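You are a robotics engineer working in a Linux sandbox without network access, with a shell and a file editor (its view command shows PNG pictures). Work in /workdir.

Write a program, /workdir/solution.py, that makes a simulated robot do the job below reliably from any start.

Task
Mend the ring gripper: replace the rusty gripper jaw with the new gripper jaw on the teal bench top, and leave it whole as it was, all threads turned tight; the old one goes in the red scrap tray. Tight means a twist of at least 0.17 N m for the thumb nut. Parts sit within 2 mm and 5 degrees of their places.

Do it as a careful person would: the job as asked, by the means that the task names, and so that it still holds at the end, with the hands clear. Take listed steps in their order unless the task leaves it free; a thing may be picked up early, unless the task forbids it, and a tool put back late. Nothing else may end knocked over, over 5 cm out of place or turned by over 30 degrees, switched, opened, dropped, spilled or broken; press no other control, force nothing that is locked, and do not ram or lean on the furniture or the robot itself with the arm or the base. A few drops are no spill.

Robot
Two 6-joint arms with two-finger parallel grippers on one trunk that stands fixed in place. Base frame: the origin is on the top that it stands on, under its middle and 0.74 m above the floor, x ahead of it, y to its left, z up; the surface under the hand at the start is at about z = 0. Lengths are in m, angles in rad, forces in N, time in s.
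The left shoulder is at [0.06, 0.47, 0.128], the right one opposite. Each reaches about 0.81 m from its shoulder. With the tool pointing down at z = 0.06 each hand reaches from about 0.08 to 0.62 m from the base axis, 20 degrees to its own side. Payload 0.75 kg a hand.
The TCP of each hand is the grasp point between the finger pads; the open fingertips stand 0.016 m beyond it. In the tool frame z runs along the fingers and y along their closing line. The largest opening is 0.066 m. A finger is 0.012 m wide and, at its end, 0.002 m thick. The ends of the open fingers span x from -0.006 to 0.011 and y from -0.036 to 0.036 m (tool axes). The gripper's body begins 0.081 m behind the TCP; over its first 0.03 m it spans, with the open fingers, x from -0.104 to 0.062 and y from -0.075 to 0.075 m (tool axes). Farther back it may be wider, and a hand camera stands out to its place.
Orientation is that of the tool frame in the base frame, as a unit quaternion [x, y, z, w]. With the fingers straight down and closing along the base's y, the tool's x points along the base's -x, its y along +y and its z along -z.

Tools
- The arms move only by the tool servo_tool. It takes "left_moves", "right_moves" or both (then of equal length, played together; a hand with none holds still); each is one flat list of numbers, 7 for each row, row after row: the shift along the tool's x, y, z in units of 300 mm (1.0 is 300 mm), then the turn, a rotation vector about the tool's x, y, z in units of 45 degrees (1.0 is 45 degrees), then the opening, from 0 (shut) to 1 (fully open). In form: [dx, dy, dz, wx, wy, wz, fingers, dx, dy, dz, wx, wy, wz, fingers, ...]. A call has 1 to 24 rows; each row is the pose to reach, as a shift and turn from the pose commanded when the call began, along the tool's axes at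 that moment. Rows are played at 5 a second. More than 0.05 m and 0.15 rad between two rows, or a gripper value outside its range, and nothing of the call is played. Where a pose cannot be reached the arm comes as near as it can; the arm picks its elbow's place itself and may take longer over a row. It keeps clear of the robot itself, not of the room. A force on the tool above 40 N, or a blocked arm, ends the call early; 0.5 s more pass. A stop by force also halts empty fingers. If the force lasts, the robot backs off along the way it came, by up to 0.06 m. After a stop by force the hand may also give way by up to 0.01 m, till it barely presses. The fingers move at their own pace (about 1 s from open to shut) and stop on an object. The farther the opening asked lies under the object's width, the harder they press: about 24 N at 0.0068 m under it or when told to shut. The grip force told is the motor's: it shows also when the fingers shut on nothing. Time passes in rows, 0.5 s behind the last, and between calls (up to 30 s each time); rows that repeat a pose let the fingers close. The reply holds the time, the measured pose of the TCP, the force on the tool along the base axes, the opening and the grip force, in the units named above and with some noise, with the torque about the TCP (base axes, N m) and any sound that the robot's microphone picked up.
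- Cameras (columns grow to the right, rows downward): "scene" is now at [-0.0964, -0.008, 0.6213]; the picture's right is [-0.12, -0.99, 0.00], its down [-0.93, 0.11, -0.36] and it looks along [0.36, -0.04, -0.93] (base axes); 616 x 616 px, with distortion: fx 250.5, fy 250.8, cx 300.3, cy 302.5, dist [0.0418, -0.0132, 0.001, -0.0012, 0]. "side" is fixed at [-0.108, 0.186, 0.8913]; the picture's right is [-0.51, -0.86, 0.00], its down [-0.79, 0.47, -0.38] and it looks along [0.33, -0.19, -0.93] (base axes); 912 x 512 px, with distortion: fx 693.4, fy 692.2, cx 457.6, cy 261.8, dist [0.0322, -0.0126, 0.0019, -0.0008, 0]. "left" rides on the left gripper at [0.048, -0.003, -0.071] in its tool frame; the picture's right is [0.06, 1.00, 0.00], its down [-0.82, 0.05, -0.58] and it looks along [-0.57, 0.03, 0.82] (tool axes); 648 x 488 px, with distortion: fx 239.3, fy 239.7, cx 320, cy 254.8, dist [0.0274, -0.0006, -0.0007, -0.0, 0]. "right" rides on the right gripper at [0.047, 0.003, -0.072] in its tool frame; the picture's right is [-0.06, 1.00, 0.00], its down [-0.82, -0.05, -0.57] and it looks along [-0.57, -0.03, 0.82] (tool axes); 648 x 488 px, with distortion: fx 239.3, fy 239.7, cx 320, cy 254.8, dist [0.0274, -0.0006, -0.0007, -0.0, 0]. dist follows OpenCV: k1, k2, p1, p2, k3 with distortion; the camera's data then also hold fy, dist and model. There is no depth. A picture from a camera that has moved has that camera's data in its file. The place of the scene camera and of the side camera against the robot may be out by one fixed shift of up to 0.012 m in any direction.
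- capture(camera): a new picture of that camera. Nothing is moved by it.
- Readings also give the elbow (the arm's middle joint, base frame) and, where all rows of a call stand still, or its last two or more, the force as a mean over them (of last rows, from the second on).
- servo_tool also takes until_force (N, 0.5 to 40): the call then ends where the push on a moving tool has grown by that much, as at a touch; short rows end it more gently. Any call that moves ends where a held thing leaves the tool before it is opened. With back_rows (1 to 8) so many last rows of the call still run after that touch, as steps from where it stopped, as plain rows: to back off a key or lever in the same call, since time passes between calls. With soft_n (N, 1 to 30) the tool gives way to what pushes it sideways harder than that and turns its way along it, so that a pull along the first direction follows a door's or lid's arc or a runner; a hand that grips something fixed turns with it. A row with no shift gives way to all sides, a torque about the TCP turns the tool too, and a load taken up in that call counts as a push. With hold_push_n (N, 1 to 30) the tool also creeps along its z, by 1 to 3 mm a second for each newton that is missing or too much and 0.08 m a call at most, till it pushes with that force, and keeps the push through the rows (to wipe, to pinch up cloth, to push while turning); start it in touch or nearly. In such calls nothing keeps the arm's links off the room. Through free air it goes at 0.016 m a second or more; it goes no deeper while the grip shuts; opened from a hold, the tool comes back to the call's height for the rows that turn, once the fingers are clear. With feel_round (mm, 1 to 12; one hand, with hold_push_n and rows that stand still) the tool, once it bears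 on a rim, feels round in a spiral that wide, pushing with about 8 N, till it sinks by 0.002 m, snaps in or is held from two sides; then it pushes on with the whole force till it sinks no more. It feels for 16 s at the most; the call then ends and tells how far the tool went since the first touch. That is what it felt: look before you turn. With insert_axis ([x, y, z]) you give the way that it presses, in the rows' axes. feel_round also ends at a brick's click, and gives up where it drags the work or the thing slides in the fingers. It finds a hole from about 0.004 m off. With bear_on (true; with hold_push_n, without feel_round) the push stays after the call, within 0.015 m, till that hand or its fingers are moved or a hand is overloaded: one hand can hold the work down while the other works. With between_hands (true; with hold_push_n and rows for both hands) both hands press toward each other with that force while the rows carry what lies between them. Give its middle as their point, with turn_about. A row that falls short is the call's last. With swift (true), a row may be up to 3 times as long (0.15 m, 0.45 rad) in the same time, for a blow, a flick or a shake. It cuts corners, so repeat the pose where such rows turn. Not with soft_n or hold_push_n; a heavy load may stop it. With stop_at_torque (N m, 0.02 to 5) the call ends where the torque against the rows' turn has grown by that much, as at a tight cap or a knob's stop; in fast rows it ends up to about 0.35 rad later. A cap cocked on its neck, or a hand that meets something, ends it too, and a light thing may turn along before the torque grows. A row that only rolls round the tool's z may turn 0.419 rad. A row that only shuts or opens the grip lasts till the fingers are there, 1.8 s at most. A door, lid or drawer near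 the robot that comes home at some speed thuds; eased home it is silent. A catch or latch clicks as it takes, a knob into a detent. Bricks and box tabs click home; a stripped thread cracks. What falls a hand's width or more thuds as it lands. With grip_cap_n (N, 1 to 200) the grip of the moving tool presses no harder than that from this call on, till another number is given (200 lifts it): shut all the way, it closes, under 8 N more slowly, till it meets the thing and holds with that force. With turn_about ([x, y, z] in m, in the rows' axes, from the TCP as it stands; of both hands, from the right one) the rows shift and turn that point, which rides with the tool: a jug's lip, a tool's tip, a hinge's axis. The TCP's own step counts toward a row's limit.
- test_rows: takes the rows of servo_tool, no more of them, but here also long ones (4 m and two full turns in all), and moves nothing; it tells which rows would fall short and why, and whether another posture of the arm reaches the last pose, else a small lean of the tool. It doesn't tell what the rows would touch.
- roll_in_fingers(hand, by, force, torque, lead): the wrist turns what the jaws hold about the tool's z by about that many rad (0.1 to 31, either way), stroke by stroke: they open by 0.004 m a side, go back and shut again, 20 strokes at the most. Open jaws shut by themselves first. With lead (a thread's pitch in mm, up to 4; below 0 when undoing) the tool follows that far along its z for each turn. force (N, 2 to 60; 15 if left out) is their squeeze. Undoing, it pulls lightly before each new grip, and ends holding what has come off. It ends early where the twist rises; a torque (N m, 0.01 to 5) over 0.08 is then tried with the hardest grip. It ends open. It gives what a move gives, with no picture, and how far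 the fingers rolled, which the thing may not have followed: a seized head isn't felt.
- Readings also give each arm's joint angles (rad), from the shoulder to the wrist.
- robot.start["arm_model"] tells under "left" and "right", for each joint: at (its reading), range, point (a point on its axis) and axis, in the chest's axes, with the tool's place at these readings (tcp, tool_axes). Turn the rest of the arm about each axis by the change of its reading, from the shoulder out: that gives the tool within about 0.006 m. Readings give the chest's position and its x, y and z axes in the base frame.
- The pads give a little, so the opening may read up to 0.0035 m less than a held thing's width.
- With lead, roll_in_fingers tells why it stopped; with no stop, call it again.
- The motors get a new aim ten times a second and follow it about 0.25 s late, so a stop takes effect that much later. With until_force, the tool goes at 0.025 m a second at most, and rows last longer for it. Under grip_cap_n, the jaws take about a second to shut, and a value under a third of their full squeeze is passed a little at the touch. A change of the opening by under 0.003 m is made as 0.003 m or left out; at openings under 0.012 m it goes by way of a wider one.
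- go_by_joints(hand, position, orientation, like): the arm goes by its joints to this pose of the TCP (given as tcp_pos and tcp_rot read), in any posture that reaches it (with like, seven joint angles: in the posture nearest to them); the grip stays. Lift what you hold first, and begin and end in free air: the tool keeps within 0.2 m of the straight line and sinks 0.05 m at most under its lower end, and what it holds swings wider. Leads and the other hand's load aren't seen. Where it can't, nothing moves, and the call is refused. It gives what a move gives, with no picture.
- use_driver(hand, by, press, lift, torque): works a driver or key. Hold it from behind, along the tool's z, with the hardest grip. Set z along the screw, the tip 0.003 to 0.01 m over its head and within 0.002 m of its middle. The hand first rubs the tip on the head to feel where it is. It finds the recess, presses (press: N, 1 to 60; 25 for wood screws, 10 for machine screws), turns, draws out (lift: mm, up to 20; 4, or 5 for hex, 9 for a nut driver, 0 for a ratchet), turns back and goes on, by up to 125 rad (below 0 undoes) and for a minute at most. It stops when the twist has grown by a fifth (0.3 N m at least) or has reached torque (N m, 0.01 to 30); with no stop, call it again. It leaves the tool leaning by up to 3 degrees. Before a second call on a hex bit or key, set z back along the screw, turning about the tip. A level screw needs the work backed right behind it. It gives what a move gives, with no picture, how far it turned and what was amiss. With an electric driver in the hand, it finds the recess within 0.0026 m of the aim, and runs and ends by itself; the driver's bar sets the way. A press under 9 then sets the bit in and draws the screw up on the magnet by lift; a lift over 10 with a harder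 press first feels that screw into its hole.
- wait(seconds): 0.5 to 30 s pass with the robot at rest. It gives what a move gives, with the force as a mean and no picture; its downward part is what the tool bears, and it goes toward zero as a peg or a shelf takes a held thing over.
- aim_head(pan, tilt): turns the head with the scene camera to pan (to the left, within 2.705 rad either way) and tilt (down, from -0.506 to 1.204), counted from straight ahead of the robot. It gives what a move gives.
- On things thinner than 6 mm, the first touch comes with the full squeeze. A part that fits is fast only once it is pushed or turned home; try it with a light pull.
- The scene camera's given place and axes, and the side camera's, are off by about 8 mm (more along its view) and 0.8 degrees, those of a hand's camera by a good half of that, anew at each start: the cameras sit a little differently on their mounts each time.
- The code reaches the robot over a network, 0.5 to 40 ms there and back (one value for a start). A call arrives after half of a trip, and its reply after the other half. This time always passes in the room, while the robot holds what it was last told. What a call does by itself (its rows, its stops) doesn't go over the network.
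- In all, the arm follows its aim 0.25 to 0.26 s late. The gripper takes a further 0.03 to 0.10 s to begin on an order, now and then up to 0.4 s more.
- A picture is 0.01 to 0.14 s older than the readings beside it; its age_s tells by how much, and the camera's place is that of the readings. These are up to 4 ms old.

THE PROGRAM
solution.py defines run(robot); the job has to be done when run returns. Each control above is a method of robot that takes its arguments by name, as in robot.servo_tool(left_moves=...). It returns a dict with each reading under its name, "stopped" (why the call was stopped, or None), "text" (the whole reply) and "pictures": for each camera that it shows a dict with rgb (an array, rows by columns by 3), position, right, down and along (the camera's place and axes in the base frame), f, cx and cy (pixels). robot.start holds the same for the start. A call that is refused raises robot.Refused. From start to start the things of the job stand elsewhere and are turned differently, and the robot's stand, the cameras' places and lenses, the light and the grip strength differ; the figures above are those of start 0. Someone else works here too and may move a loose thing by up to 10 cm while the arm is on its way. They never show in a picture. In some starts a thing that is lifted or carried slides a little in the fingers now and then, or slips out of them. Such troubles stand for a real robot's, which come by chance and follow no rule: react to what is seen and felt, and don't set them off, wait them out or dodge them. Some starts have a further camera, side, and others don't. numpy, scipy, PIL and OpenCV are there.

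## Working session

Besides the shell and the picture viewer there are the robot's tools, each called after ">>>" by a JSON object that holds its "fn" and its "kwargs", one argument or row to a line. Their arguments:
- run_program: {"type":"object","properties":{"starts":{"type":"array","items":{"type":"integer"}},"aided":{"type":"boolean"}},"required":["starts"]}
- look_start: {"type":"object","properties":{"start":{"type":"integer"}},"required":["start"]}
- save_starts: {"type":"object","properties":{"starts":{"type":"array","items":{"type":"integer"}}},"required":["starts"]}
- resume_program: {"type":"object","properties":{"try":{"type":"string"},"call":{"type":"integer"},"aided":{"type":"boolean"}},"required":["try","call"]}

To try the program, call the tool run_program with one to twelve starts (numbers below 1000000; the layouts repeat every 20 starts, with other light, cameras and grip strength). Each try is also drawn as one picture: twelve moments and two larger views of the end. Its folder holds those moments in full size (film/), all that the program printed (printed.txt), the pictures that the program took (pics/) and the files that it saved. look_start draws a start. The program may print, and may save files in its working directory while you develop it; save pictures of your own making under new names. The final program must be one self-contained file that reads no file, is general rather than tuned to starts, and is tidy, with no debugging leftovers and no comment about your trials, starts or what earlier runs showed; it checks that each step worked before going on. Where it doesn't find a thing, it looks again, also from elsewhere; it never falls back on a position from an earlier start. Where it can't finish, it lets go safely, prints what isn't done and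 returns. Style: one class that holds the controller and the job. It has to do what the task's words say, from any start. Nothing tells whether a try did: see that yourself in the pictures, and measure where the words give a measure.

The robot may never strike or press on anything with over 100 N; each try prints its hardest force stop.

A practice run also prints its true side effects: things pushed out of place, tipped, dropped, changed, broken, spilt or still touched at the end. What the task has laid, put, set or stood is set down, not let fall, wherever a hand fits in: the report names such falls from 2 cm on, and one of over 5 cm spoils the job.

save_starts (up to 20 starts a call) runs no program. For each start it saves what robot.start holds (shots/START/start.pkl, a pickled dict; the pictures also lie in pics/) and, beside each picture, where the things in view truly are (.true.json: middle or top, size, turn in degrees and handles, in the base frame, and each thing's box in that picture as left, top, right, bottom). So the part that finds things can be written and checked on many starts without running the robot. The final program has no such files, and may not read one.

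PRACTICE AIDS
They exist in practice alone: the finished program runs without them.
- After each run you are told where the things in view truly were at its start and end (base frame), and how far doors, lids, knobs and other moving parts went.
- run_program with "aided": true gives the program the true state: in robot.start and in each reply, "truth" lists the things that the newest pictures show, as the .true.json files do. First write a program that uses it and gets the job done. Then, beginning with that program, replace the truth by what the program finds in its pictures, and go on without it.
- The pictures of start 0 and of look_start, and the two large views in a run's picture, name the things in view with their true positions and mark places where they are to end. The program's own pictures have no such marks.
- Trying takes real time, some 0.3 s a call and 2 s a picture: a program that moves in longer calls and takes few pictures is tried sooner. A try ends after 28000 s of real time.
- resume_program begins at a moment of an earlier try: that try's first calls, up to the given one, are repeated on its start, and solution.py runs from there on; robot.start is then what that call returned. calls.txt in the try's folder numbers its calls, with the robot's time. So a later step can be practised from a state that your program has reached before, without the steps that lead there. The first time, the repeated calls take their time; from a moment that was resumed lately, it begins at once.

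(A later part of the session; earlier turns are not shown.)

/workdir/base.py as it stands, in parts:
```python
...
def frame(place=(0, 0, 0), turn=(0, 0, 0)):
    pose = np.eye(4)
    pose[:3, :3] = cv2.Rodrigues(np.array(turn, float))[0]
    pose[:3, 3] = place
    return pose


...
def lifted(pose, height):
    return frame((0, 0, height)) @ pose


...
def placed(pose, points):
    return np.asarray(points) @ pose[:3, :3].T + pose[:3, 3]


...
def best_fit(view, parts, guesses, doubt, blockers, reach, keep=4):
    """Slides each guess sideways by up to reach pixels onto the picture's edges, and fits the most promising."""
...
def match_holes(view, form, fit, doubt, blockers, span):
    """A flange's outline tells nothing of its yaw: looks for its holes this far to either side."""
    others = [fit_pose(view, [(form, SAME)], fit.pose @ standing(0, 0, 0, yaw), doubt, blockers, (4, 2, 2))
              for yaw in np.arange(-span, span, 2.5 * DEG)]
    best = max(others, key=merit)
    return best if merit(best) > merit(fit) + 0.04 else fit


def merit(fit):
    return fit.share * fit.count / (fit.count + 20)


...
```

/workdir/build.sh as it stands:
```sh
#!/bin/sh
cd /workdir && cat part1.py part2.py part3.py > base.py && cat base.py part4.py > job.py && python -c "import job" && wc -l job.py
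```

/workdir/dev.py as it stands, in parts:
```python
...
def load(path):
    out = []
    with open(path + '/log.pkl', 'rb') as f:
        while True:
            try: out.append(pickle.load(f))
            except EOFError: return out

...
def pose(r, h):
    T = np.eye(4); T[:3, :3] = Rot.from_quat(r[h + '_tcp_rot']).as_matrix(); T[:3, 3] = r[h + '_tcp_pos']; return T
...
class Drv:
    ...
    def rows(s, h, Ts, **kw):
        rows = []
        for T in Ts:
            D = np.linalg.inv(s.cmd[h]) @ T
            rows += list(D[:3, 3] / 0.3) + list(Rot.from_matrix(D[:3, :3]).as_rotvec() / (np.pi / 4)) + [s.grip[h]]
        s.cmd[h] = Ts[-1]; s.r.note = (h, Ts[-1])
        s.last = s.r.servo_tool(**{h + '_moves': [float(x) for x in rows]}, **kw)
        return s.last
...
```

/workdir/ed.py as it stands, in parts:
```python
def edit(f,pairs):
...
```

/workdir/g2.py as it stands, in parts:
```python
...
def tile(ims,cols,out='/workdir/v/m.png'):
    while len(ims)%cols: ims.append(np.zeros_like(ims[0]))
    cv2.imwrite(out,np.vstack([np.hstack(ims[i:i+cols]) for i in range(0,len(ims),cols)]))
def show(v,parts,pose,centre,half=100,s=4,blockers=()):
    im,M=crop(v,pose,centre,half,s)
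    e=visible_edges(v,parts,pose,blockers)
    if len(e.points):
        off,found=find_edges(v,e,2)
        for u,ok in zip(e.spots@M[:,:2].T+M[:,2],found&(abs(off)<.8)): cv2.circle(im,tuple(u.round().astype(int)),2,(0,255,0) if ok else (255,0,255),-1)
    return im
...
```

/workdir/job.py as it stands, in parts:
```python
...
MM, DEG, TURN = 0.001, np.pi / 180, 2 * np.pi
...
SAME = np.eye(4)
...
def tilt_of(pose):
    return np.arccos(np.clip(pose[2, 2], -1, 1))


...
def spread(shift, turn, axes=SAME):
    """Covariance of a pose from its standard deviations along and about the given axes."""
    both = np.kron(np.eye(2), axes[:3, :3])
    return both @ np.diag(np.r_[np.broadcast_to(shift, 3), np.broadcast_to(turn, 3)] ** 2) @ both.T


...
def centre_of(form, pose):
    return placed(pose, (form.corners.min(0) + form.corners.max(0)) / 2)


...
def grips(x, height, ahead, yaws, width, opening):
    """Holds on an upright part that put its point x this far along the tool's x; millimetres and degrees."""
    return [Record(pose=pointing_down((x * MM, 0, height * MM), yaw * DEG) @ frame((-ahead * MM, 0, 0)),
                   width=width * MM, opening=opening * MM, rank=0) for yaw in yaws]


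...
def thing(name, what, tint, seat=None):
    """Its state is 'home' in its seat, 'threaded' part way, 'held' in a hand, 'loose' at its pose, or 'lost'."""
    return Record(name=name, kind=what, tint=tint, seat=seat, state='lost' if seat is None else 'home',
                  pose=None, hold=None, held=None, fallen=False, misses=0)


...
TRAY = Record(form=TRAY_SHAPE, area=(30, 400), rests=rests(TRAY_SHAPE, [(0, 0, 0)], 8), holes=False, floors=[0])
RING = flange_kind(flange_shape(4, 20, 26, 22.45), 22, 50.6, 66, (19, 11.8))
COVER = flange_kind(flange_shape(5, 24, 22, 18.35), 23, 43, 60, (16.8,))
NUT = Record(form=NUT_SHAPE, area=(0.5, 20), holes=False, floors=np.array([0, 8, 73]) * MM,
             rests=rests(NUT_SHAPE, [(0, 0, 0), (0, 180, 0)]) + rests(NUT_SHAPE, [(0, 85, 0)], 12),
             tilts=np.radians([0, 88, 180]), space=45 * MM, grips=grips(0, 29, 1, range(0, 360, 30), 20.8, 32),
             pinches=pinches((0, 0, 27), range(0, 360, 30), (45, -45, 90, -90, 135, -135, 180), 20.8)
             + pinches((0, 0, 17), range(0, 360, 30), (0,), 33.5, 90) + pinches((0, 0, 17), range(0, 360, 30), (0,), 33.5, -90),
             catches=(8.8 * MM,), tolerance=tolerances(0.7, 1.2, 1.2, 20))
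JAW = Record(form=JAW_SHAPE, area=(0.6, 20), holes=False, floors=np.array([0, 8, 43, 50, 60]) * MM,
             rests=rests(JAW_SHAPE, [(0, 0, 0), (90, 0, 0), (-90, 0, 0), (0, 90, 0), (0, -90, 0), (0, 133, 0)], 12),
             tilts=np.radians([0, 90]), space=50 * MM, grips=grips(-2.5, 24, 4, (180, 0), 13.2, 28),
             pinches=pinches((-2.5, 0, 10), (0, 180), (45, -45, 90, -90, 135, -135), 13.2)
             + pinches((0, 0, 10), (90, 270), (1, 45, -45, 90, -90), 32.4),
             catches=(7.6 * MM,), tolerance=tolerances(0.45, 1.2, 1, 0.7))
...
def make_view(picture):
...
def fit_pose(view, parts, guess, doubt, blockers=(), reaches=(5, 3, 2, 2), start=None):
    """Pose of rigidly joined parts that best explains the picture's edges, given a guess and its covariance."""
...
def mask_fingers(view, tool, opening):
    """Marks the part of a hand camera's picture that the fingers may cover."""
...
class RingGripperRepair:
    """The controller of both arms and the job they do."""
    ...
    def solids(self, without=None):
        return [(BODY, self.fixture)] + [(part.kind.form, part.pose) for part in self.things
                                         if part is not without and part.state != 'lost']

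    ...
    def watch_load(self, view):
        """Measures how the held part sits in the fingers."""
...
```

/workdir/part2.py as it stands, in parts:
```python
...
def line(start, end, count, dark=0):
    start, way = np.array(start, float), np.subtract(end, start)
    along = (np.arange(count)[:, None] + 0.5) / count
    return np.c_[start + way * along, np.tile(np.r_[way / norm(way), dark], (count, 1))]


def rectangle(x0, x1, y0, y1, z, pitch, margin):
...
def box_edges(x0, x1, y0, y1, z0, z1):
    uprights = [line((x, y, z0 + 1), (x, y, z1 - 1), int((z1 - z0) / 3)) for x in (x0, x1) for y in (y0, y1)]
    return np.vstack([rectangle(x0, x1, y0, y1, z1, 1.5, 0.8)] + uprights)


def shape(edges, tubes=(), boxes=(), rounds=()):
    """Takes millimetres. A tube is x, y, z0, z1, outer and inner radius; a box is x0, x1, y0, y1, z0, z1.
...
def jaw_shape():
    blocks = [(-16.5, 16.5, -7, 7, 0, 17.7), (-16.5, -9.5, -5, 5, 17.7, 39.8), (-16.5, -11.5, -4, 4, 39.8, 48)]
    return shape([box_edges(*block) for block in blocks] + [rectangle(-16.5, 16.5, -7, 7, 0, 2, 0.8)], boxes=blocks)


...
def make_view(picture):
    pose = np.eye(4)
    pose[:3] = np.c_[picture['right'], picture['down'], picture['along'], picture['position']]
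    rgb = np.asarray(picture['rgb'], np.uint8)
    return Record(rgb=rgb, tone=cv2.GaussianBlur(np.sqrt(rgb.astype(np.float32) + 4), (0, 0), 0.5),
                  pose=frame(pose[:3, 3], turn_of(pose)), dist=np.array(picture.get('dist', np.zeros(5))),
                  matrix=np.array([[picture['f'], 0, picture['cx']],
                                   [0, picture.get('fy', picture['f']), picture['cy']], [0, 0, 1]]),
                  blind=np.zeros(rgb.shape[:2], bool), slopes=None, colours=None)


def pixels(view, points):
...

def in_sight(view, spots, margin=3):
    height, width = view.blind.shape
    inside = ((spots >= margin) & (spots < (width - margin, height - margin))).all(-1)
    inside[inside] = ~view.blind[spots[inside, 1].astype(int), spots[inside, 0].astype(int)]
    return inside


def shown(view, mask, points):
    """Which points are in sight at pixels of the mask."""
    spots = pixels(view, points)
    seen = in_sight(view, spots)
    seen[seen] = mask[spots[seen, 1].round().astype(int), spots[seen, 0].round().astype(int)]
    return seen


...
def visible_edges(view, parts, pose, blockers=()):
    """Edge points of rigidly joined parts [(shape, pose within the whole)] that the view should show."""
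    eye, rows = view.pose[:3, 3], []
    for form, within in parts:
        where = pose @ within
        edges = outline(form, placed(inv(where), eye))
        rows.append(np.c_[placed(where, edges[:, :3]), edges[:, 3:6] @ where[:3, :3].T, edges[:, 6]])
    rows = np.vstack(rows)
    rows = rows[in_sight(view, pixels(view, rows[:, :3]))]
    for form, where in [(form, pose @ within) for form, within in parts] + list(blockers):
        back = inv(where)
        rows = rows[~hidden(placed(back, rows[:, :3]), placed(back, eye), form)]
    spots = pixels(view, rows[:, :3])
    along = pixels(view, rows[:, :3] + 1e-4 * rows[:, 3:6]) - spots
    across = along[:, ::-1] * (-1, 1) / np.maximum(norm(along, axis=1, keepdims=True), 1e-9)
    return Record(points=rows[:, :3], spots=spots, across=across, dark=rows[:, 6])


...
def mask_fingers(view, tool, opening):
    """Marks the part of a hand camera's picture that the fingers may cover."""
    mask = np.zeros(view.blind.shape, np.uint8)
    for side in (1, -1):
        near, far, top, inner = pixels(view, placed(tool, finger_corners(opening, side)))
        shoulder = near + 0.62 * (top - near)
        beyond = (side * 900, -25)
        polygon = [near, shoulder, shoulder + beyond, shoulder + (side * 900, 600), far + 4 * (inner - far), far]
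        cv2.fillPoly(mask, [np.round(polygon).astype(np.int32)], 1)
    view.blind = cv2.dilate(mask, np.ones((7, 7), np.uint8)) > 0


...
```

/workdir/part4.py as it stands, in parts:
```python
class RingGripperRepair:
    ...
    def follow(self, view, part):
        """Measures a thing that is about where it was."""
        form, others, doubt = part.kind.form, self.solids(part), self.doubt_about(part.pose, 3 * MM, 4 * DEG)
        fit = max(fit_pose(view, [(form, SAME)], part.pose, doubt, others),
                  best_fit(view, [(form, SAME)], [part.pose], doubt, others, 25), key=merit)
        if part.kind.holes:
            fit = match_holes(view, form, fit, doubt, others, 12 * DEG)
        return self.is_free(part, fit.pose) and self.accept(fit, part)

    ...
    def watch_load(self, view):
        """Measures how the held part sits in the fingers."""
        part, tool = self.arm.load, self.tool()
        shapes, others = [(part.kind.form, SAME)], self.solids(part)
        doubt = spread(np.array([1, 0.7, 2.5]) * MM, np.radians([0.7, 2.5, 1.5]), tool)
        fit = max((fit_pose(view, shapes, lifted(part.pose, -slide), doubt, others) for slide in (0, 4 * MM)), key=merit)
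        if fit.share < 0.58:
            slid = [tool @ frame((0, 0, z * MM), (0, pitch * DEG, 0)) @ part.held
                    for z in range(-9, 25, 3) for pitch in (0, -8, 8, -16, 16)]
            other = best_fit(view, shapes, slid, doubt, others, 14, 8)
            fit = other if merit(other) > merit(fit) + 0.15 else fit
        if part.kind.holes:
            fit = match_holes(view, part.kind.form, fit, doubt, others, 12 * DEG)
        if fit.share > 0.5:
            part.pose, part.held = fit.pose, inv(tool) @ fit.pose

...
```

```bash
cd /workdir && cat > mkbench.py <<'E'
"""collect sequences of looks with a held part, and of loose parts, with truth"""
from g2 import *
import glob,pickle,sys,os
seqs=[]
for d in sorted(sum([glob.glob(f'runs/{r}_*') for r in sys.argv[1:]],[])):
    run=d[5:];L=load(d);T=L[0][2].get('truth')
    if not T: continue
    centre=[np.r_[t['centre'][:2],0] for t in T if t['name']=='guard ring'][0]
    last=None;cur=None
    for kind,a,b,c in L:
        if kind=='capture': last=b
        elif kind=='mark' and a=='look':
            held=[t for t in b['things'] if t[1]=='held']
            item=dict(b,picture=last['pictures'][b['hand']],truth=last.get('truth'),centre=centre,run=run)
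            if held:
                if cur is None or cur[0]!=held[0][0]: cur=(held[0][0],[]);seqs.append(cur)
                cur[1].append(item)
            else: cur=None
for k,sel in dict(jaw='jaw',nut='nut',fl='ring|cover').items():
    import re
    s=[x for x in seqs if re.search(sel,x[0]) and not(k=='jaw' and 'cover' in x[0])]
    pickle.dump(s,open(f'/tmp/held_{k}.pkl','wb'));print(k,len(s),sum(len(x[1]) for x in s))
E
python mkbench.py 021 022 023; ls -la /tmp/held_*; free -g
```

```text
jaw 54 514
nut 92 218
fl 64 431
-rw-r--r-- 1 agent agent 411811454 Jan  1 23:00 /tmp/held_fl.pkl
-rw-r--r-- 1 agent agent 491068106 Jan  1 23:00 /tmp/held_jaw.pkl
-rw-r--r-- 1 agent agent 208280856 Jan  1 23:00 /tmp/held_nut.pkl
               total        used        free      shared  buff/cache   available
Mem:               3           0           1           0           2           3
Swap:              0           0           0
```

```bash
cd /workdir && cat > hb.py <<'E'
"""held-part benchmark: hb.py kind [-v]"""
import job,sys,pickle,time
from job import *
np.set_printoptions(suppress=True,precision=1,linewidth=200)
def kind_of(n): return COVER if 'cover' in n else RING if 'ring' in n else NUT if 'nut' in n else TRAY if 'tray' in n else JAW
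def setup(it):
    j=RingGripperRepair.__new__(RingGripperRepair);j.fixture=it['fixture']
    j.things=[thing(n,kind_of(n),'',s) for n,st,p,s in it['things']]
    for t,(n,st,p,s) in zip(j.things,it['things']): t.state,t.pose=st,p
    j.tool=lambda:it['tool']
    v=make_view(it['picture']);v.pose=it['pose'];mask_fingers(v,it['tool'],it['opening'])
    return j,v
def err(it,part):
    names={NUT.form.edges.shape:['thumb nut']}
    n=part.name;names=['thumb nut'] if 'nut' in n else ['rusty gripper jaw'] if 'rusty' in n else ['gripper jaw'] if 'jaw' in n and 'cover' not in n else [n]
    T=[t for t in it['truth'] if t['name'] in names]
    if not T: return None
    mid=centre_of(part.kind.form,part.pose)-it['fixture'][:3,3]
    t=min(T,key=lambda t:norm(np.array(t['centre'])-it['centre']-mid))
    return np.r_[(np.array(t['centre'])-it['centre']-mid)*1e3,t['tilt']-np.degrees(tilt_of(part.pose))]
def seq(a):
    name,items=a;out=[];held=None
    for it in items:
        j,v=setup(it);part=[t for t in j.things if t.state=='held'][0]
        if norm(part.pose[:2,3]-j.fixture[:2,3])>.15: far=True
        else: far=False
        if held is None: held=inv(it['tool'])@part.pose
        part.held=held;part.pose=it['tool']@held;j.arm=Record(load=part,opening=it['opening']);part.hold=part.kind.grips[0]
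        fits=[];f0=job.fit_pose
        j.watch_load(v);held=part.held
        e=err(it,part)
        if e is None: continue
        f=fit_pose(v,[(part.kind.form,SAME)],part.pose,spread(.1*MM,.1*DEG),j.solids(part),(2,))
        out.append((it['run'],it['n'],name,e,far,f.share,f.count,held[:3,3]*1e3,np.degrees(held[:2,2])))
    return out
if __name__=='__main__':
    import multiprocessing as mp
    S=pickle.load(open(f'/tmp/held_{sys.argv[1]}.pkl','rb'));t=time.time()
    def one(i): return seq(S[i])
    R=sum(mp.Pool(2).map(one,range(len(S))),[])
    E=np.array([r[3] for r in R]);far=np.array([r[4] for r in R])
    bad=(norm(E[:,:2],axis=1)>np.where(far,5,2))|(abs(E[:,2])>np.where(far,3.5,2))|(abs(E[:,3])>3)
    print(len(R),'bad',bad.sum(),'median',np.median(abs(E[~far]),0),'share',np.percentile([r[5] for r,b in zip(R,bad) if not b],[2,10,50]).round(2).tolist(),'count',np.median([r[6] for r in R]),f'{time.time()-t:.0f}s')
    from collections import defaultdict
    D=defaultdict(list)
    for r,b in zip(R,bad):
        if b: D[r[0],r[2]].append(r)
    for k,rs in D.items():
        r=rs[0];print(k,[x[1] for x in rs],r[3],f'{r[5]:.2f}/{r[6]}',r[7],r[8])
E
python hb.py jaw
```

```text
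514 bad 61 median [0.4 0.6 0.6 0.7] share [0.71, 0.78, 0.87] count 74.0 6s
('021_start9', 'new jaw') [49, 50, 51, 52, 56, 57, 61, 62, 63, 64, 65] [ -0.6   2.1  10.5 -16.2] 0.86/83 [-8.1  0.3 36.5] [16.8 -0.6]
('022_start3', 'rusty jaw') [32, 37, 38, 41, 46, 47, 55, 59, 60, 61, 69, 70, 71] [ 0.4 -1.5  2.3 -4. ] 0.83/80 [ 6.3 -0.1 25.9] [-3.9 -0. ]
('022_start4', 'rusty jaw') [42, 53, 54] [ 0.7 -2.5  0.5 -1.2] 0.83/70 [ 6.6  0.  24. ] [-1.9  0.3]
('022_start6', 'rusty jaw') [37, 38, 39, 46, 53, 55, 60, 62, 67, 69, 74] [-5.4  1.8 -0.5  0.2] 0.88/78 [ 5.9  0.1 24.3] [-0.7  0.3]
('022_start9', 'rusty jaw') [70] [ 1.2 -1.8  1.2  5.4] 0.67/49 [ 5.5  0.3 37.1] [ 1.9 -0.3]
('023_start14', 'new jaw') [50, 51, 52, 53] [ 0.3  0.4  2.8 -4.3] 0.87/60 [-0.9  0.7 29.8] [ 4.7 -0.6]
('023_start2', 'new jaw') [43, 44, 48, 49, 50, 51, 52, 53, 65, 66, 78] [-0.5  0.3  3.4 -3.5] 0.80/47 [-1.2 -0.1 26.7] [4.5 1.3]
('023_start4', 'new jaw') [61, 62, 68, 69, 70, 71] [ 0.6  4.2 16.6 -5.1] 0.74/72 [-3.8  0.4 35.8] [16.9 -0.8]
('023_start6', 'rusty jaw') [38] [-6.3  1.6 -0.3 -0.8] 0.81/56 [ 2.1  0.1 23.2] [-1.  -0.1]
```

```bash
cd /workdir && cat ed.py && python - <<'E'
from ed import edit
edit('part2.py',[
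("blind=np.zeros(rgb.shape[:2], bool), slopes=None, colours=None)","blind=np.zeros(rgb.shape[:2], bool), tool=SAME, opening=0.0, slopes=None, colours=None)"),
("""def in_sight(view, spots, margin=3):
    height, width = view.blind.shape
    inside = ((spots >= margin) & (spots < (width - margin, height - margin))).all(-1)
    inside[inside] = ~view.blind[spots[inside, 1].astype(int), spots[inside, 0].astype(int)]
    return inside
""","""def in_sight(view, points, margin=3):
    \"\"\"Which points the picture takes in; the fingers cannot hide what lies between them.\"\"\"
    spots, (height, width) = pixels(view, points), view.blind.shape
    inside = ((spots >= margin) & (spots < (width - margin, height - margin))).all(-1)
    between = np.abs(placed(inv(view.tool), points)[..., 1]) < view.opening / 2 - 1 * MM
    inside[inside] = ~view.blind[spots[inside, 1].astype(int), spots[inside, 0].astype(int)] | between[inside]
    return inside
"""),
("""    spots = pixels(view, points)
    seen = in_sight(view, spots)
""","""    spots, seen = pixels(view, points), in_sight(view, points)
"""),
("rows = rows[in_sight(view, pixels(view, rows[:, :3]))]","rows = rows[in_sight(view, rows[:, :3])]"),
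("    view.blind = cv2.dilate(mask, np.ones((7, 7), np.uint8)) > 0","    view.blind, view.tool, view.opening = cv2.dilate(mask, np.ones((7, 7), np.uint8)) > 0, tool, opening"),
])
E
./build.sh; python hb.py jaw
```

```text
def edit(f,pairs):
    p=open(f).read()
    for a,b in pairs:
        if isinstance(a,tuple):
            i=p.index(a[0]);j=p.index(a[1],i);p=p[:i]+b+p[j:]
        else:
            assert a in p,a
            p=p.replace(a,b)
    open(f,'w').write(p)
1529 job.py
514 bad 55 median [0.4 0.6 0.7 0.6] share [0.69, 0.76, 0.86] count 75.5 7s
('021_start9', 'new jaw') [49, 50, 51, 52, 56, 57, 61, 62, 63, 64, 65, 66] [ -0.6   2.1  10.5 -16.2] 0.81/84 [-8.   0.3 36.5] [16.8 -0.7]
('022_start3', 'rusty jaw') [32, 37, 38, 41, 46, 47, 55, 59, 60, 61, 69, 70, 71] [ 0.4 -1.5  2.3 -4. ] 0.83/80 [ 6.3 -0.1 25.9] [-3.9 -0. ]
('022_start4', 'rusty jaw') [42, 53, 54] [ 0.7 -2.5  0.5 -1.2] 0.83/70 [ 6.6  0.  24. ] [-1.9  0.3]
('022_start6', 'rusty jaw') [37, 38, 39, 46, 53, 55, 60, 62, 67, 69, 74] [-5.4  1.8 -0.5  0.2] 0.88/78 [ 5.9  0.1 24.3] [-0.7  0.3]
('022_start9', 'rusty jaw') [70] [ 1.2 -1.8  1.2  5.4] 0.67/49 [ 5.5  0.3 37.1] [ 1.9 -0.3]
('023_start13', 'new jaw') [52] [0.3 1.5 5.4 0.5] 0.81/72 [ 0.9 -0.  31.7] [0.1 0.2]
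('023_start2', 'new jaw') [43, 44, 48, 49, 50, 51, 52, 53, 65, 66, 78] [-0.5  0.2  3.3 -3.5] 0.75/61 [-1.1  0.  26.6] [4.5 1.1]
('023_start4', 'new jaw') [61, 62] [ 0.6  4.2 16.6 -5.1] 0.74/72 [-3.8  0.4 35.8] [16.9 -0.8]
('023_start6', 'rusty jaw') [38] [-6.3  1.6 -0.3 -0.8] 0.79/72 [ 2.1  0.1 23.2] [-1. -0.]
```

```bash
cd /workdir && cat > hv.py <<'E'
"""hv.py kind run name n... : overlays of the benchmark's sequential fit"""
from hb import *
from g2 import show,tile
S=pickle.load(open(f'/tmp/held_{sys.argv[1]}.pkl','rb'));ims=[]
want=[(a.split(':')[0],int(a.split(':')[1])) for a in sys.argv[2:]]
for name,items in S:
    if not any((it['run'],it['n']) in want for it in items): continue
    held=None
    for it in items:
        j,v=setup(it);part=[t for t in j.things if t.state=='held'][0]
        if held is None: held=inv(it['tool'])@part.pose
        part.held=held;part.pose=it['tool']@held;j.arm=Record(load=part,opening=it['opening']);part.hold=part.kind.grips[0]
        j.watch_load(v);held=part.held
        if (it['run'],it['n']) in want:
            im=show(v,[(part.kind.form,SAME)],part.pose,centre_of(part.kind.form,SAME)*1e3,75,4,j.solids(part))
            cv2.putText(im,f"{it['run']} {it['n']} {err(it,part)}",(5,590),0,.7,(0,255,255),2);ims.append(im)
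tile(ims,3)
E
python hv.py jaw 021_start9:48 021_start9:49 023_start13:51 023_start13:52 023_start4:60 023_start4:61
```

```text
(no output)
```

View /workdir/v/m.png

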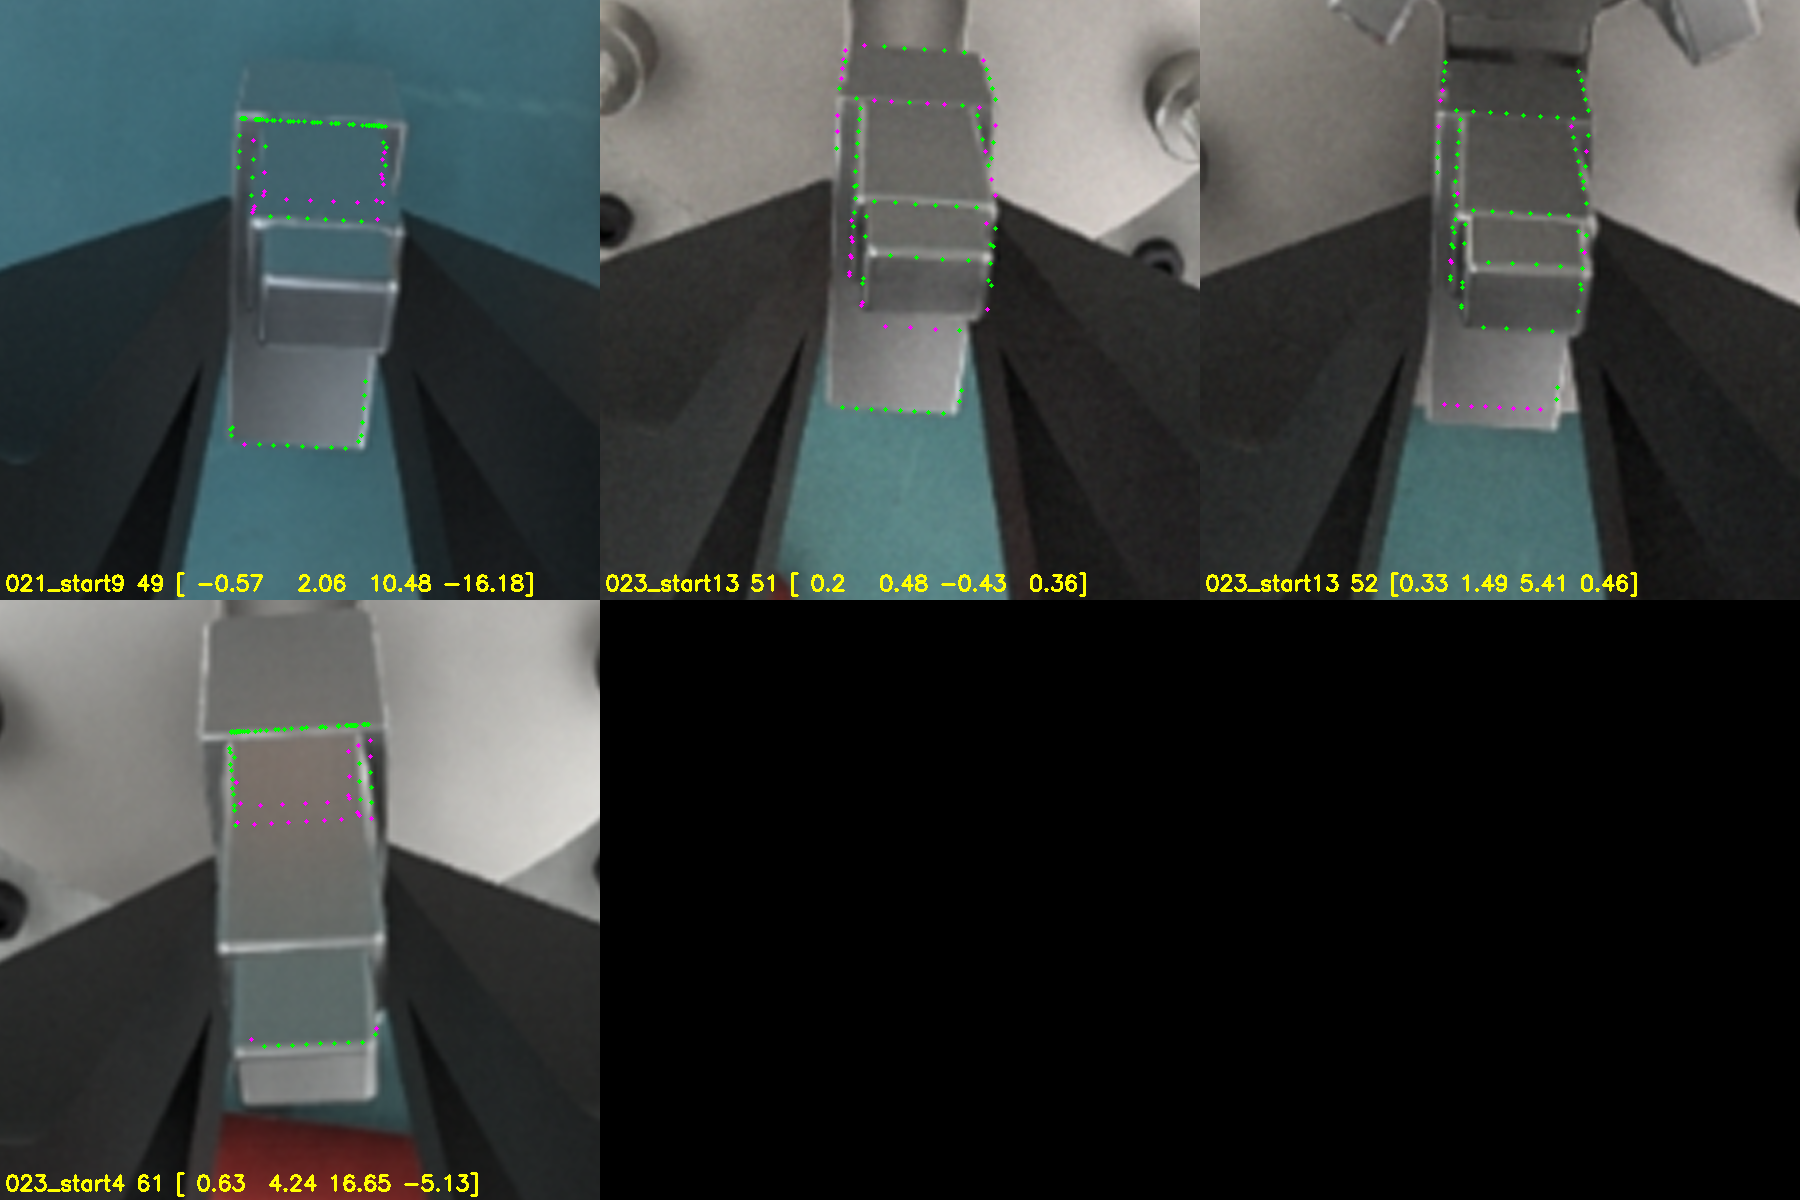

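```bash
cd /workdir && python - <<'E'
from ed import edit
edit('part2.py',[
("""    spots = pixels(view, rows[:, :3])
    along = pixels(view, rows[:, :3] + 1e-4""","""    rows = rows[np.unique(pixels(view, rows[:, :3]) // 2.2 @ (1, 1000), return_index=True)[1]]
    spots = pixels(view, rows[:, :3])
    along = pixels(view, rows[:, :3] + 1e-4"""),
("""    uprights = [line((x, y, z0 + 1), (x, y, z1 - 1), int((z1 - z0) / 3)) for x in (x0, x1) for y in (y0, y1)]
    return np.vstack([rectangle(x0, x1, y0, y1, z1, 1.5, 0.8)] + uprights)""","""    uprights = [line((x, y, z0 + 1), (x, y, z1 - 1), int((z1 - z0) / 1.5)) for x in (x0, x1) for y in (y0, y1)]
    return np.vstack([rectangle(x0, x1, y0, y1, z1, 0.9, 0.8)] + uprights)"""),
("[rectangle(-16.5, 16.5, -7, 7, 0, 2, 0.8)], boxes=blocks)","[rectangle(-16.5, 16.5, -7, 7, 0, 1.2, 0.8)], boxes=blocks)"),
])
edit('hb.py',[("    from collections","""    J=np.array([np.r_[a[7]-b[7],a[8]-b[8]] for a,b,x,y in zip(R,R[1:],bad,bad[1:]) if a[0]==b[0] and a[2]==b[2] and b[1]==a[1]+1 and not x and not y and 'rusty' not in a[2]])
    print('step scatter 50/90%',np.percentile(abs(J),50,0).round(2).tolist(),np.percentile(abs(J),90,0).round(2).tolist())
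    from collections""")])
E
./build.sh; python hb.py jaw
```

```text
1530 job.py
514 bad 51 median [0.4 0.5 0.6 0.6] share [0.71, 0.76, 0.85] count 121.0 8s
step scatter 50/90% [0.09, 0.09, 0.16, 0.15, 0.14] [0.44, 0.21, 0.61, 0.89, 0.33]
('021_start9', 'new jaw') [49, 50, 51, 52, 56, 57, 61, 62, 63, 64, 65] [ -0.5   0.9   8.6 -15. ] 0.72/77 [-6.5  0.6 34.8] [15.6 -1. ]
('022_start3', 'rusty jaw') [32, 36, 37, 38, 41, 46, 47, 55, 59, 61, 69, 70, 71] [ 0.4 -1.6  2.4 -4.1] 0.81/114 [ 6.3 -0.2 26. ] [-4.   0.1]
('022_start4', 'rusty jaw') [42, 53, 54] [ 0.7 -2.4  0.5 -1.1] 0.84/116 [ 6.6  0.  24. ] [-1.8  0.3]
('022_start6', 'rusty jaw') [37, 38, 39, 46, 53, 55, 60, 62, 67, 69, 74] [-5.4  1.9 -0.5  0.2] 0.86/130 [ 5.9  0.2 24.2] [-0.6  0.2]
('022_start9', 'rusty jaw') [70] [ 1.2 -1.9  1.3  5.4] 0.65/75 [ 5.5  0.2 37.2] [ 1.8 -0.1]
('023_start2', 'new jaw') [48, 49, 50, 51, 52, 53, 65, 66, 78] [-1.1 -9.4 -2.4 14. ] 0.22/29 [ 1.3  0.9 23.4] [0.5 0.2]
('023_start4', 'new jaw') [61, 62] [ 0.7  4.3 16.7 -5. ] 0.64/58 [-3.8  0.4 35.9] [16.8 -0.8]
('023_start6', 'rusty jaw') [38] [-6.3  1.6 -0.3 -0.8] 0.78/124 [ 2.1  0.1 23.2] [-1. -0.]
```

```bash
cd /workdir && python hb.py nut; python hb.py fl
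```

```text
218 bad 9 median [0.4 0.4 0.4 0.4] share [0.7, 0.74, 0.79] count 43.0 3s
step scatter 50/90% [0.08, 0.04, 0.14, 0.13, 0.12] [0.24, 0.11, 0.61, 0.4, 0.29]
('022_start4', 'thumb nut 2') [12] [-2.3 -0.4 -1.3  0.5] 0.81/42 [ 0.3  0.2 28.9] [2.2 0.1]
('022_start4', 'thumb nut 3') [17] [-2.1  0.6  0.5 -0.4] 0.77/41 [ 1.4  0.5 29.1] [ 0.4 -0.9]
('022_start6', 'thumb nut 1') [7] [ 0.2  2.3  1.  -0.5] 0.82/46 [ 2.   0.1 27.6] [ 0.6 -0.3]
('022_start6', 'thumb nut 3') [17] [ 2.   0.6 -0.7 -0.2] 0.84/47 [ 1.1  0.1 29.9] [ 1.1 -0. ]
('023_start0', 'thumb nut 2') [12] [-0.5 -2.2 -0.3  0.5] 0.82/45 [ 0.9  0.5 30.4] [ 0.8 -0.1]
('023_start0', 'thumb nut 3') [17] [-1.3 -1.5 -0.4 -0.4] 0.69/38 [ 1.5  0.3 30.1] [-0.1  0.1]
('023_start4', 'thumb nut 3') [116] [-1.9  0.7 -0.6  2. ] 0.94/58 [-23.2   0.1  10.6] [57.3  0. ]
('023_start6', 'thumb nut 3') [17, 87] [ 2.4  0.7 -0.6 -0.2] 0.81/46 [-0.   0.1 29.6] [ 0.2 -0.1]
431 bad 0 median [0.2 0.3 0.3 0.3] share [0.8, 0.85, 0.89] count 142.0 31s
step scatter 50/90% [0.02, 0.01, 0.02, 0.03, 0.02] [0.08, 0.04, 0.11, 0.36, 0.13]
```

```bash
cd /workdir && cat > hb2.py <<'E'
from hb import *
import hb,multiprocessing as mp
S=pickle.load(open(f'/tmp/held_jaw.pkl','rb'))
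S=[s for s in S if s[0]=='new jaw' and s[1][0]['run'].startswith('023')]
old=job.find_edges
def mk(d,thr):
  def fe(view, edges, reach):
    offset,found=old(view,edges,reach)
    steps = np.arange(-1.75-d, 1.751+d, 0.25)
    along = edges.across[:, None, ::-1] * (-1, 1)
    rays = edges.spots[:, None] + (offset[:,None]+steps)[...,None] * edges.across[:, None]
    profile = sum(cv2.remap(view.tone, (rays + side * along).astype(np.float32), None, cv2.INTER_LINEAR,
                            borderMode=cv2.BORDER_REPLICATE) for side in (-1, 0, 1)).mean(2) / 3
    k=int(d*4)
    mid=profile[:,k:-k];ridge=np.minimum(mid-profile[:,:-2*k],mid-profile[:,2*k:])
    b=ridge.argmax(1);ok=ridge.max(1)>thr
    return np.where(ok&found,offset+steps[k:-k][b],offset),found
  return fe
for nm,f in [('old',old),('r1.5/.3',mk(1.5,.3)),('r1.5/.15',mk(1.5,.15)),('r1.5/.6',mk(1.5,.6)),('r2/.4',mk(2,.4))]:
    job.find_edges=f
    R=sum(map(seq,S),[]);E=np.array([r[3] for r in R]);bad=(norm(E[:,:2],axis=1)>3)|(abs(E[:,2])>2.5)|(abs(E[:,3])>3)
    J=np.array([np.r_[a[7]-b[7],a[8]-b[8]] for a,b,x,y in zip(R,R[1:],bad,bad[1:]) if a[0]==b[0] and a[2]==b[2] and b[1]==a[1]+1 and not x and not y])
    H=np.array([np.r_[r[7],r[8]] for r,b in zip(R,bad) if not b])
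    print(nm,len(R),bad.sum(),'share',np.percentile([r[5] for r,b in zip(R,bad) if not b],[2,10,50]).round(2).tolist(),np.percentile(abs(J),50,0).round(2).tolist(),np.percentile(abs(J),80,0).round(2).tolist(),'mean',np.median(H,0).round(2).tolist(),np.mean(E[~bad],0).round(2).tolist())
E
python hb2.py
```

```text
old 83 13 share [0.68, 0.73, 0.81] [0.1, 0.09, 0.17, 0.15, 0.14] [0.41, 0.18, 0.34, 0.56, 0.27] mean [1.79, 0.07, 23.69, -0.28, 0.16] [0.1, -0.09, 0.34, -0.03]
r1.5/.3 83 31 share [0.61, 0.64, 0.72] [0.12, 0.07, 0.22, 0.26, 0.12] [0.3, 0.18, 0.49, 0.62, 0.27] mean [1.97, -0.0, 23.53, -0.7, 0.25] [0.22, 0.23, 0.53, -0.02]
r1.5/.15 83 36 share [0.62, 0.65, 0.69] [0.09, 0.14, 0.33, 0.26, 0.21] [0.32, 0.24, 1.15, 0.8, 0.37] mean [5.99, -0.1, 23.62, -0.81, 0.3] [0.28, 0.21, 0.67, -0.15]
r1.5/.6 83 26 share [0.58, 0.62, 0.71] [0.21, 0.1, 0.33, 0.39, 0.12] [0.47, 0.18, 0.56, 1.19, 0.3] mean [1.7, 0.05, 23.94, -0.56, 0.12] [0.25, 0.15, 0.63, -0.09]
r2/.4 83 36 share [0.61, 0.65, 0.71] [0.13, 0.1, 0.25, 0.29, 0.12] [0.41, 0.2, 0.6, 0.86, 0.27] mean [5.92, 0.02, 23.46, -0.8, 0.21] [0.21, 0.15, 0.4, -0.1]
```

```bash
cd /workdir && cat > hb3.py <<'E'
"""perturbed priors"""
from hb import *
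import hb,multiprocessing as mp
S=pickle.load(open(f'/tmp/held_{sys.argv[1]}.pkl','rb'))
S=[s for s in S if s[1][0]['run'].startswith('023') or s[0]!='rusty jaw']
def one(i):
    name,items=S[i];out=[];held=None;rng=np.random.default_rng(i)
    for it in items[:6]:
        j,v=setup(it);part=[t for t in j.things if t.state=='held'][0]
        j.arm=Record(load=part,opening=it['opening']);part.hold=part.kind.grips[0]
        if held is None: held=inv(it['tool'])@part.pose
        part.held=held;part.pose=it['tool']@held;j.watch_load(v);held=part.held
        e=err(it,part)
        if e is None or norm(e[:3])>2.5 or abs(e[3])>2.5: break
        for dz,pitch in ((-2,0),(-3.5,0),(-5,0),(-8,0),(-14,0),(2,0),(4,0),(0,rng.choice([-6,6])),(rng.uniform(-8,4),rng.choice([-14,14]))):
            part.held=frame((0,0,dz*MM),(0,pitch*DEG,0))@held;part.pose=it['tool']@part.held
            j.watch_load(v);g=gap(held,part.held);out.append((dz if pitch==0 else 100+abs(pitch),norm(g[:3])<1.2*MM and norm(g[3:5])<1.5*DEG,it['run'],it['n'],name))
    return out
t=time.time();R=sum(mp.Pool(2).map(one,range(len(S))),[])
for k in sorted({r[0] for r in R}): print(k,round(np.mean([r[1] for r in R if r[0]==k]),2),end=' | ')
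print(len(R),f'{(time.time()-t)/len(R)*2:.2f}s each')
E
python hb3.py jaw; python hb3.py nut
```

```text
-14 0.68 | -8 0.44 | -5 0.94 | -3.5 0.95 | -2 0.9 | 2 0.95 | 4 0.38 | 106 0.33 | 114 0.35 | 711 0.10s each
-14 0.97 | -8 0.7 | -5 0.77 | -3.5 0.97 | -2 0.93 | 2 1.0 | 4 0.96 | 106 0.56 | 114 0.76 | 1845 0.10s each
```

```bash
cd /workdir && python - <<'E'
from ed import edit
edit('part4.py',[
(("        fit = max((fit_pose(view, shapes, lifted(part.pose, -slide)","        if part.kind.holes:\n            fit = match_holes(view, part.kind.form, fit, doubt, others, 12"),
"""        fit = fit_pose(view, shapes, part.pose, doubt, others)
        if fit.share < 0.85:
            slid = [tool @ frame((0, 0, z * MM), (0, pitch * DEG, 0)) @ part.held
                    for z in range(-8, 21, 2) for pitch in (0, -6, 6, -13, 13)]
            other = best_fit(view, shapes, slid, doubt, others, 14, 10)
            fit = other if merit(other) > merit(fit) + 0.04 else fit
"""),
])
E
./build.sh; python hb3.py jaw; python hb3.py nut; python hb.py jaw; python hb.py nut
```

```text
1530 job.py
-14 0.77 | -8 0.77 | -5 0.76 | -3.5 0.82 | -2 0.86 | 2 0.94 | 4 0.77 | 106 0.68 | 114 0.83 | 594 0.40s each
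-14 0.96 | -8 0.96 | -5 0.93 | -3.5 0.89 | -2 0.86 | 2 0.97 | 4 0.97 | 106 0.94 | 114 0.96 | 1827 0.30s each
514 bad 63 median [0.4 0.6 0.6 0.6] share [0.71, 0.77, 0.86] count 122.0 79s
step scatter 50/90% [0.13, 0.07, 0.17, 0.15, 0.11] [0.51, 0.31, 0.87, 1.2, 0.36]
('021_start9', 'new jaw') [49, 50, 52, 56, 57, 61, 62, 63] [ -0.5   2.   10.4 -16.1] 0.73/66 [-7.9  0.5 36.5] [16.7 -1.2]
('022_start13', 'new jaw') [66] [-0.  -0.2  0.8 -5.4] 0.83/111 [ 9.  -0.4 23. ] [-9.8  0.3]
('022_start3', 'rusty jaw') [32, 36, 37, 38, 41, 42, 43, 44, 46, 47, 48, 51, 55, 59, 61, 66, 67, 69, 70, 71, 75] [ 0.4 -1.6  2.4 -4.1] 0.81/114 [ 6.3 -0.2 26. ] [-4.   0.1]
('022_start4', 'rusty jaw') [42, 53, 54] [ 0.7 -2.4  0.4 -1.1] 0.85/117 [ 6.6  0.  24. ] [-1.8  0.3]
('022_start6', 'rusty jaw') [37, 38, 39, 46, 53, 55, 60, 62, 67, 69, 74] [-5.4  1.7 -0.4  0.5] 0.87/130 [ 6.   0.2 24.4] [-1.1  0.2]
('023_start0', 'new jaw') [48] [ 0.1 -2.4  2.6 -1.4] 0.84/102 [ 5.   0.4 25. ] [-3.7  0.1]
('023_start13', 'new jaw') [51, 56] [-0.1  1.7  3.7  0.5] 0.79/112 [ 0.7  0.3 31. ] [0.9 0.3]
('023_start2', 'new jaw') [44, 48, 49, 50, 51, 52, 53, 65, 66] [ 0.4  2.8 10.2 -6.8] 0.88/119 [ 1.2 -0.3 33.8] [-7.9  0.3]
('023_start4', 'new jaw') [52, 61, 62] [ 0.3  2.8  0.8 -6.2] 0.81/112 [ 8.1  0.1 23.9] [-6.7  0.1]
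('023_start6', 'rusty jaw') [38] [-6.3  1.6 -0.3 -0.8] 0.79/125 [ 2.1  0.1 23.2] [-1. -0.]
('023_start6', 'new jaw') [47, 48, 49] [-0.  -0.3  0.2 -4.3] 0.84/118 [ 4.   0.3 23.9] [ 3.7 -0.8]
218 bad 12 median [0.4 0.4 0.4 0.4] share [0.71, 0.74, 0.8] count 43.0 48s
step scatter 50/90% [0.08, 0.04, 0.17, 0.12, 0.1] [0.3, 0.12, 0.6, 0.51, 0.3]
('022_start4', 'thumb nut 2') [12] [-2.3 -0.4 -1.3  0.5] 0.81/42 [ 0.3  0.2 28.9] [2.2 0.1]
('022_start4', 'thumb nut 3') [17] [-2.1  0.6  0.5 -0.4] 0.77/41 [ 1.4  0.5 29.1] [ 0.4 -0.9]
('022_start6', 'thumb nut 1') [7] [ 0.2  2.3  1.  -0.5] 0.82/46 [ 2.   0.1 27.6] [ 0.6 -0.3]
('022_start6', 'thumb nut 3') [17] [ 2.   0.6 -0.7 -0.2] 0.84/47 [ 1.1  0.1 29.9] [ 1.1 -0. ]
('022_start8', 'thumb nut 1') [7] [-0.   0.4  2.2  0.5] 0.84/47 [ 0.7  0.  29.3] [ 0.1 -0.1]
('022_start8', 'thumb nut 2') [11] [ 0.  -1.1  2.   1.2] 0.78/39 [-1.1 -0.  32. ] [4.5 0.4]
('023_start0', 'thumb nut 2') [12] [-0.5 -2.2 -0.3  0.5] 0.82/45 [ 0.9  0.5 30.4] [ 0.8 -0.1]
('023_start0', 'thumb nut 3') [17] [-1.6 -1.8  0.2 -0.2] 0.75/41 [ 1.2  0.3 30.7] [-0.3  0.3]
('023_start4', 'thumb nut 2') [13] [ 0.3 -2.1 -0.2 -0.2] 0.72/38 [ 1.5 -0.  31. ] [-0.3  0.6]
('023_start4', 'thumb nut 3') [116] [-1.9  0.7 -0.6  2. ] 0.94/58 [-23.2   0.1  10.6] [57.3  0. ]
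('023_start6', 'thumb nut 3') [17, 87] [ 2.6  0.9 -1.  -0.3] 0.81/47 [ 0.2  0.1 29.1] [ 0.3 -0. ]
```

```bash
cd /workdir && cat > hb4.py <<'E'
from hb import *
for k in ('jaw','nut','fl'):
  S=pickle.load(open(f'/tmp/held_{k}.pkl','rb'))
  for name,items in S:
    zs=[]
    for it in items:
        j=Record();part=[t for t in it['things'] if t[1]=='held'][0];p=Record(name=name,kind=kind_of(name),pose=part[2])
        e=err(it,p)
        if e is None: continue
        c=centre_of(p.kind.form,p.pose)+e[:3]*MM
        zs.append((placed(inv(it['tool']),c)*1e3,it['tool'][2,3]*1e3,e[3]+np.degrees(tilt_of(p.pose))))
    if len(zs)<2: continue
    z=np.array([a[0][2] for a in zs])
    if np.ptp(z)>2.6 or z.max()-{'jaw':0,'nut':12,'fl':11.5}[k]>2.6: print(items[0]['run'][2:],name,items[0]['n'],' '.join(f'{a[0][2]:.0f}'+(f'/{a[2]:.0f}' if a[2]>3 else '') for a in zs[:16]))
  del S
E
python hb4.py
```

```text
1_start9 rusty jaw 32 3 2
1_start9 new jaw 49 3 4/17 6/13 4/5
1_start9 new jaw 56 3 4/17
1_start9 new jaw 61 2 8/16 6/5 6/6 9/5 9
2_start0 rusty jaw 36 -1 -0 -0 1 1 -0 -0 1 2 -0 -0 0 0 4/4 5 4
2_start10 rusty jaw 36 -1 0 0 -0 0 -1 4 5 4 4 5 4 4 8 7
2_start13 rusty jaw 31 -1 2 3 4 2 2 2 3 5 5
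2_start14 rusty jaw 34 -0 1 0 1 0 -1 -1 -0 0 0 -0 0 4 3 3 3
2_start14 rusty jaw 63 -0 1 1 1 1 3 2 4 3 3 2 3 3 2 3 3
2_start4 rusty jaw 36 -1 1 -0 -1 -0 -1 -0 3 7 6
2_start4 rusty jaw 49 -1 -1 -2 -1 -1 -1 1 0 2 1 0 1 2 0 1 1
2_start8 new jaw 43 -1 2/4
2_start9 rusty jaw 41 -2 0 -0 3 3 5 5 5 5 7 6
2_start9 rusty jaw 55 -1 -1 -2 -2 -1 -2 -3 -3 -3 2 2 1 2 2 5/4 12/7
2_start9 rusty jaw 78 -2 -0 -1 -1 -1 -2 -2 -3 -2 -2 -0 -1 -1 -0 -2 -2
3_start13 new jaw 50 -2 3 2 2 3 2 2 2 3
3_start14 new jaw 47 1 5 3 3 3 3 3
3_start2 new jaw 48 2/15 1/15 1/13 0/12 -0/12 -3
3_start2 new jaw 65 12/14 4/23
3_start2 new jaw 71 20 22
3_start2 new jaw 76 -1 -1 -6/15
3_start9 rusty jaw 41 -3 2
1_start13 thumb nut 1 6 13 16
1_start8 thumb nut 1 6 12 12 4/4
1_start8 thumb nut 2 12 12 11 7
1_start8 thumb nut 3 18 12 15
2_start10 thumb nut 2 11 31 32/5
2_start14 thumb nut 2 11 14 15
2_start5 thumb nut 1 6 12 15
3_start14 thumb nut 3 19 12 16
3_start4 thumb nut 3 120 16/90 19
3_start6 thumb nut 2 11 13 15
1_start2 guard ring 21 13 14
2_start13 guard ring 20 13 14
2_start4 jaw cover 26 14 21
2_start8 guard ring 63 10 12 12 13 13 12 12 13 12 12 12 13 13 12 12 11
2_start8 guard ring 146 11 11 12 12 12 12 11 12 11 12 11 12 10 11 11 11
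3_start4 jaw cover 82 12/9 14 14 15 14
3_start9 jaw cover 26 10 14
3_start9 guard ring 66 12 15 15 15 15 15
```

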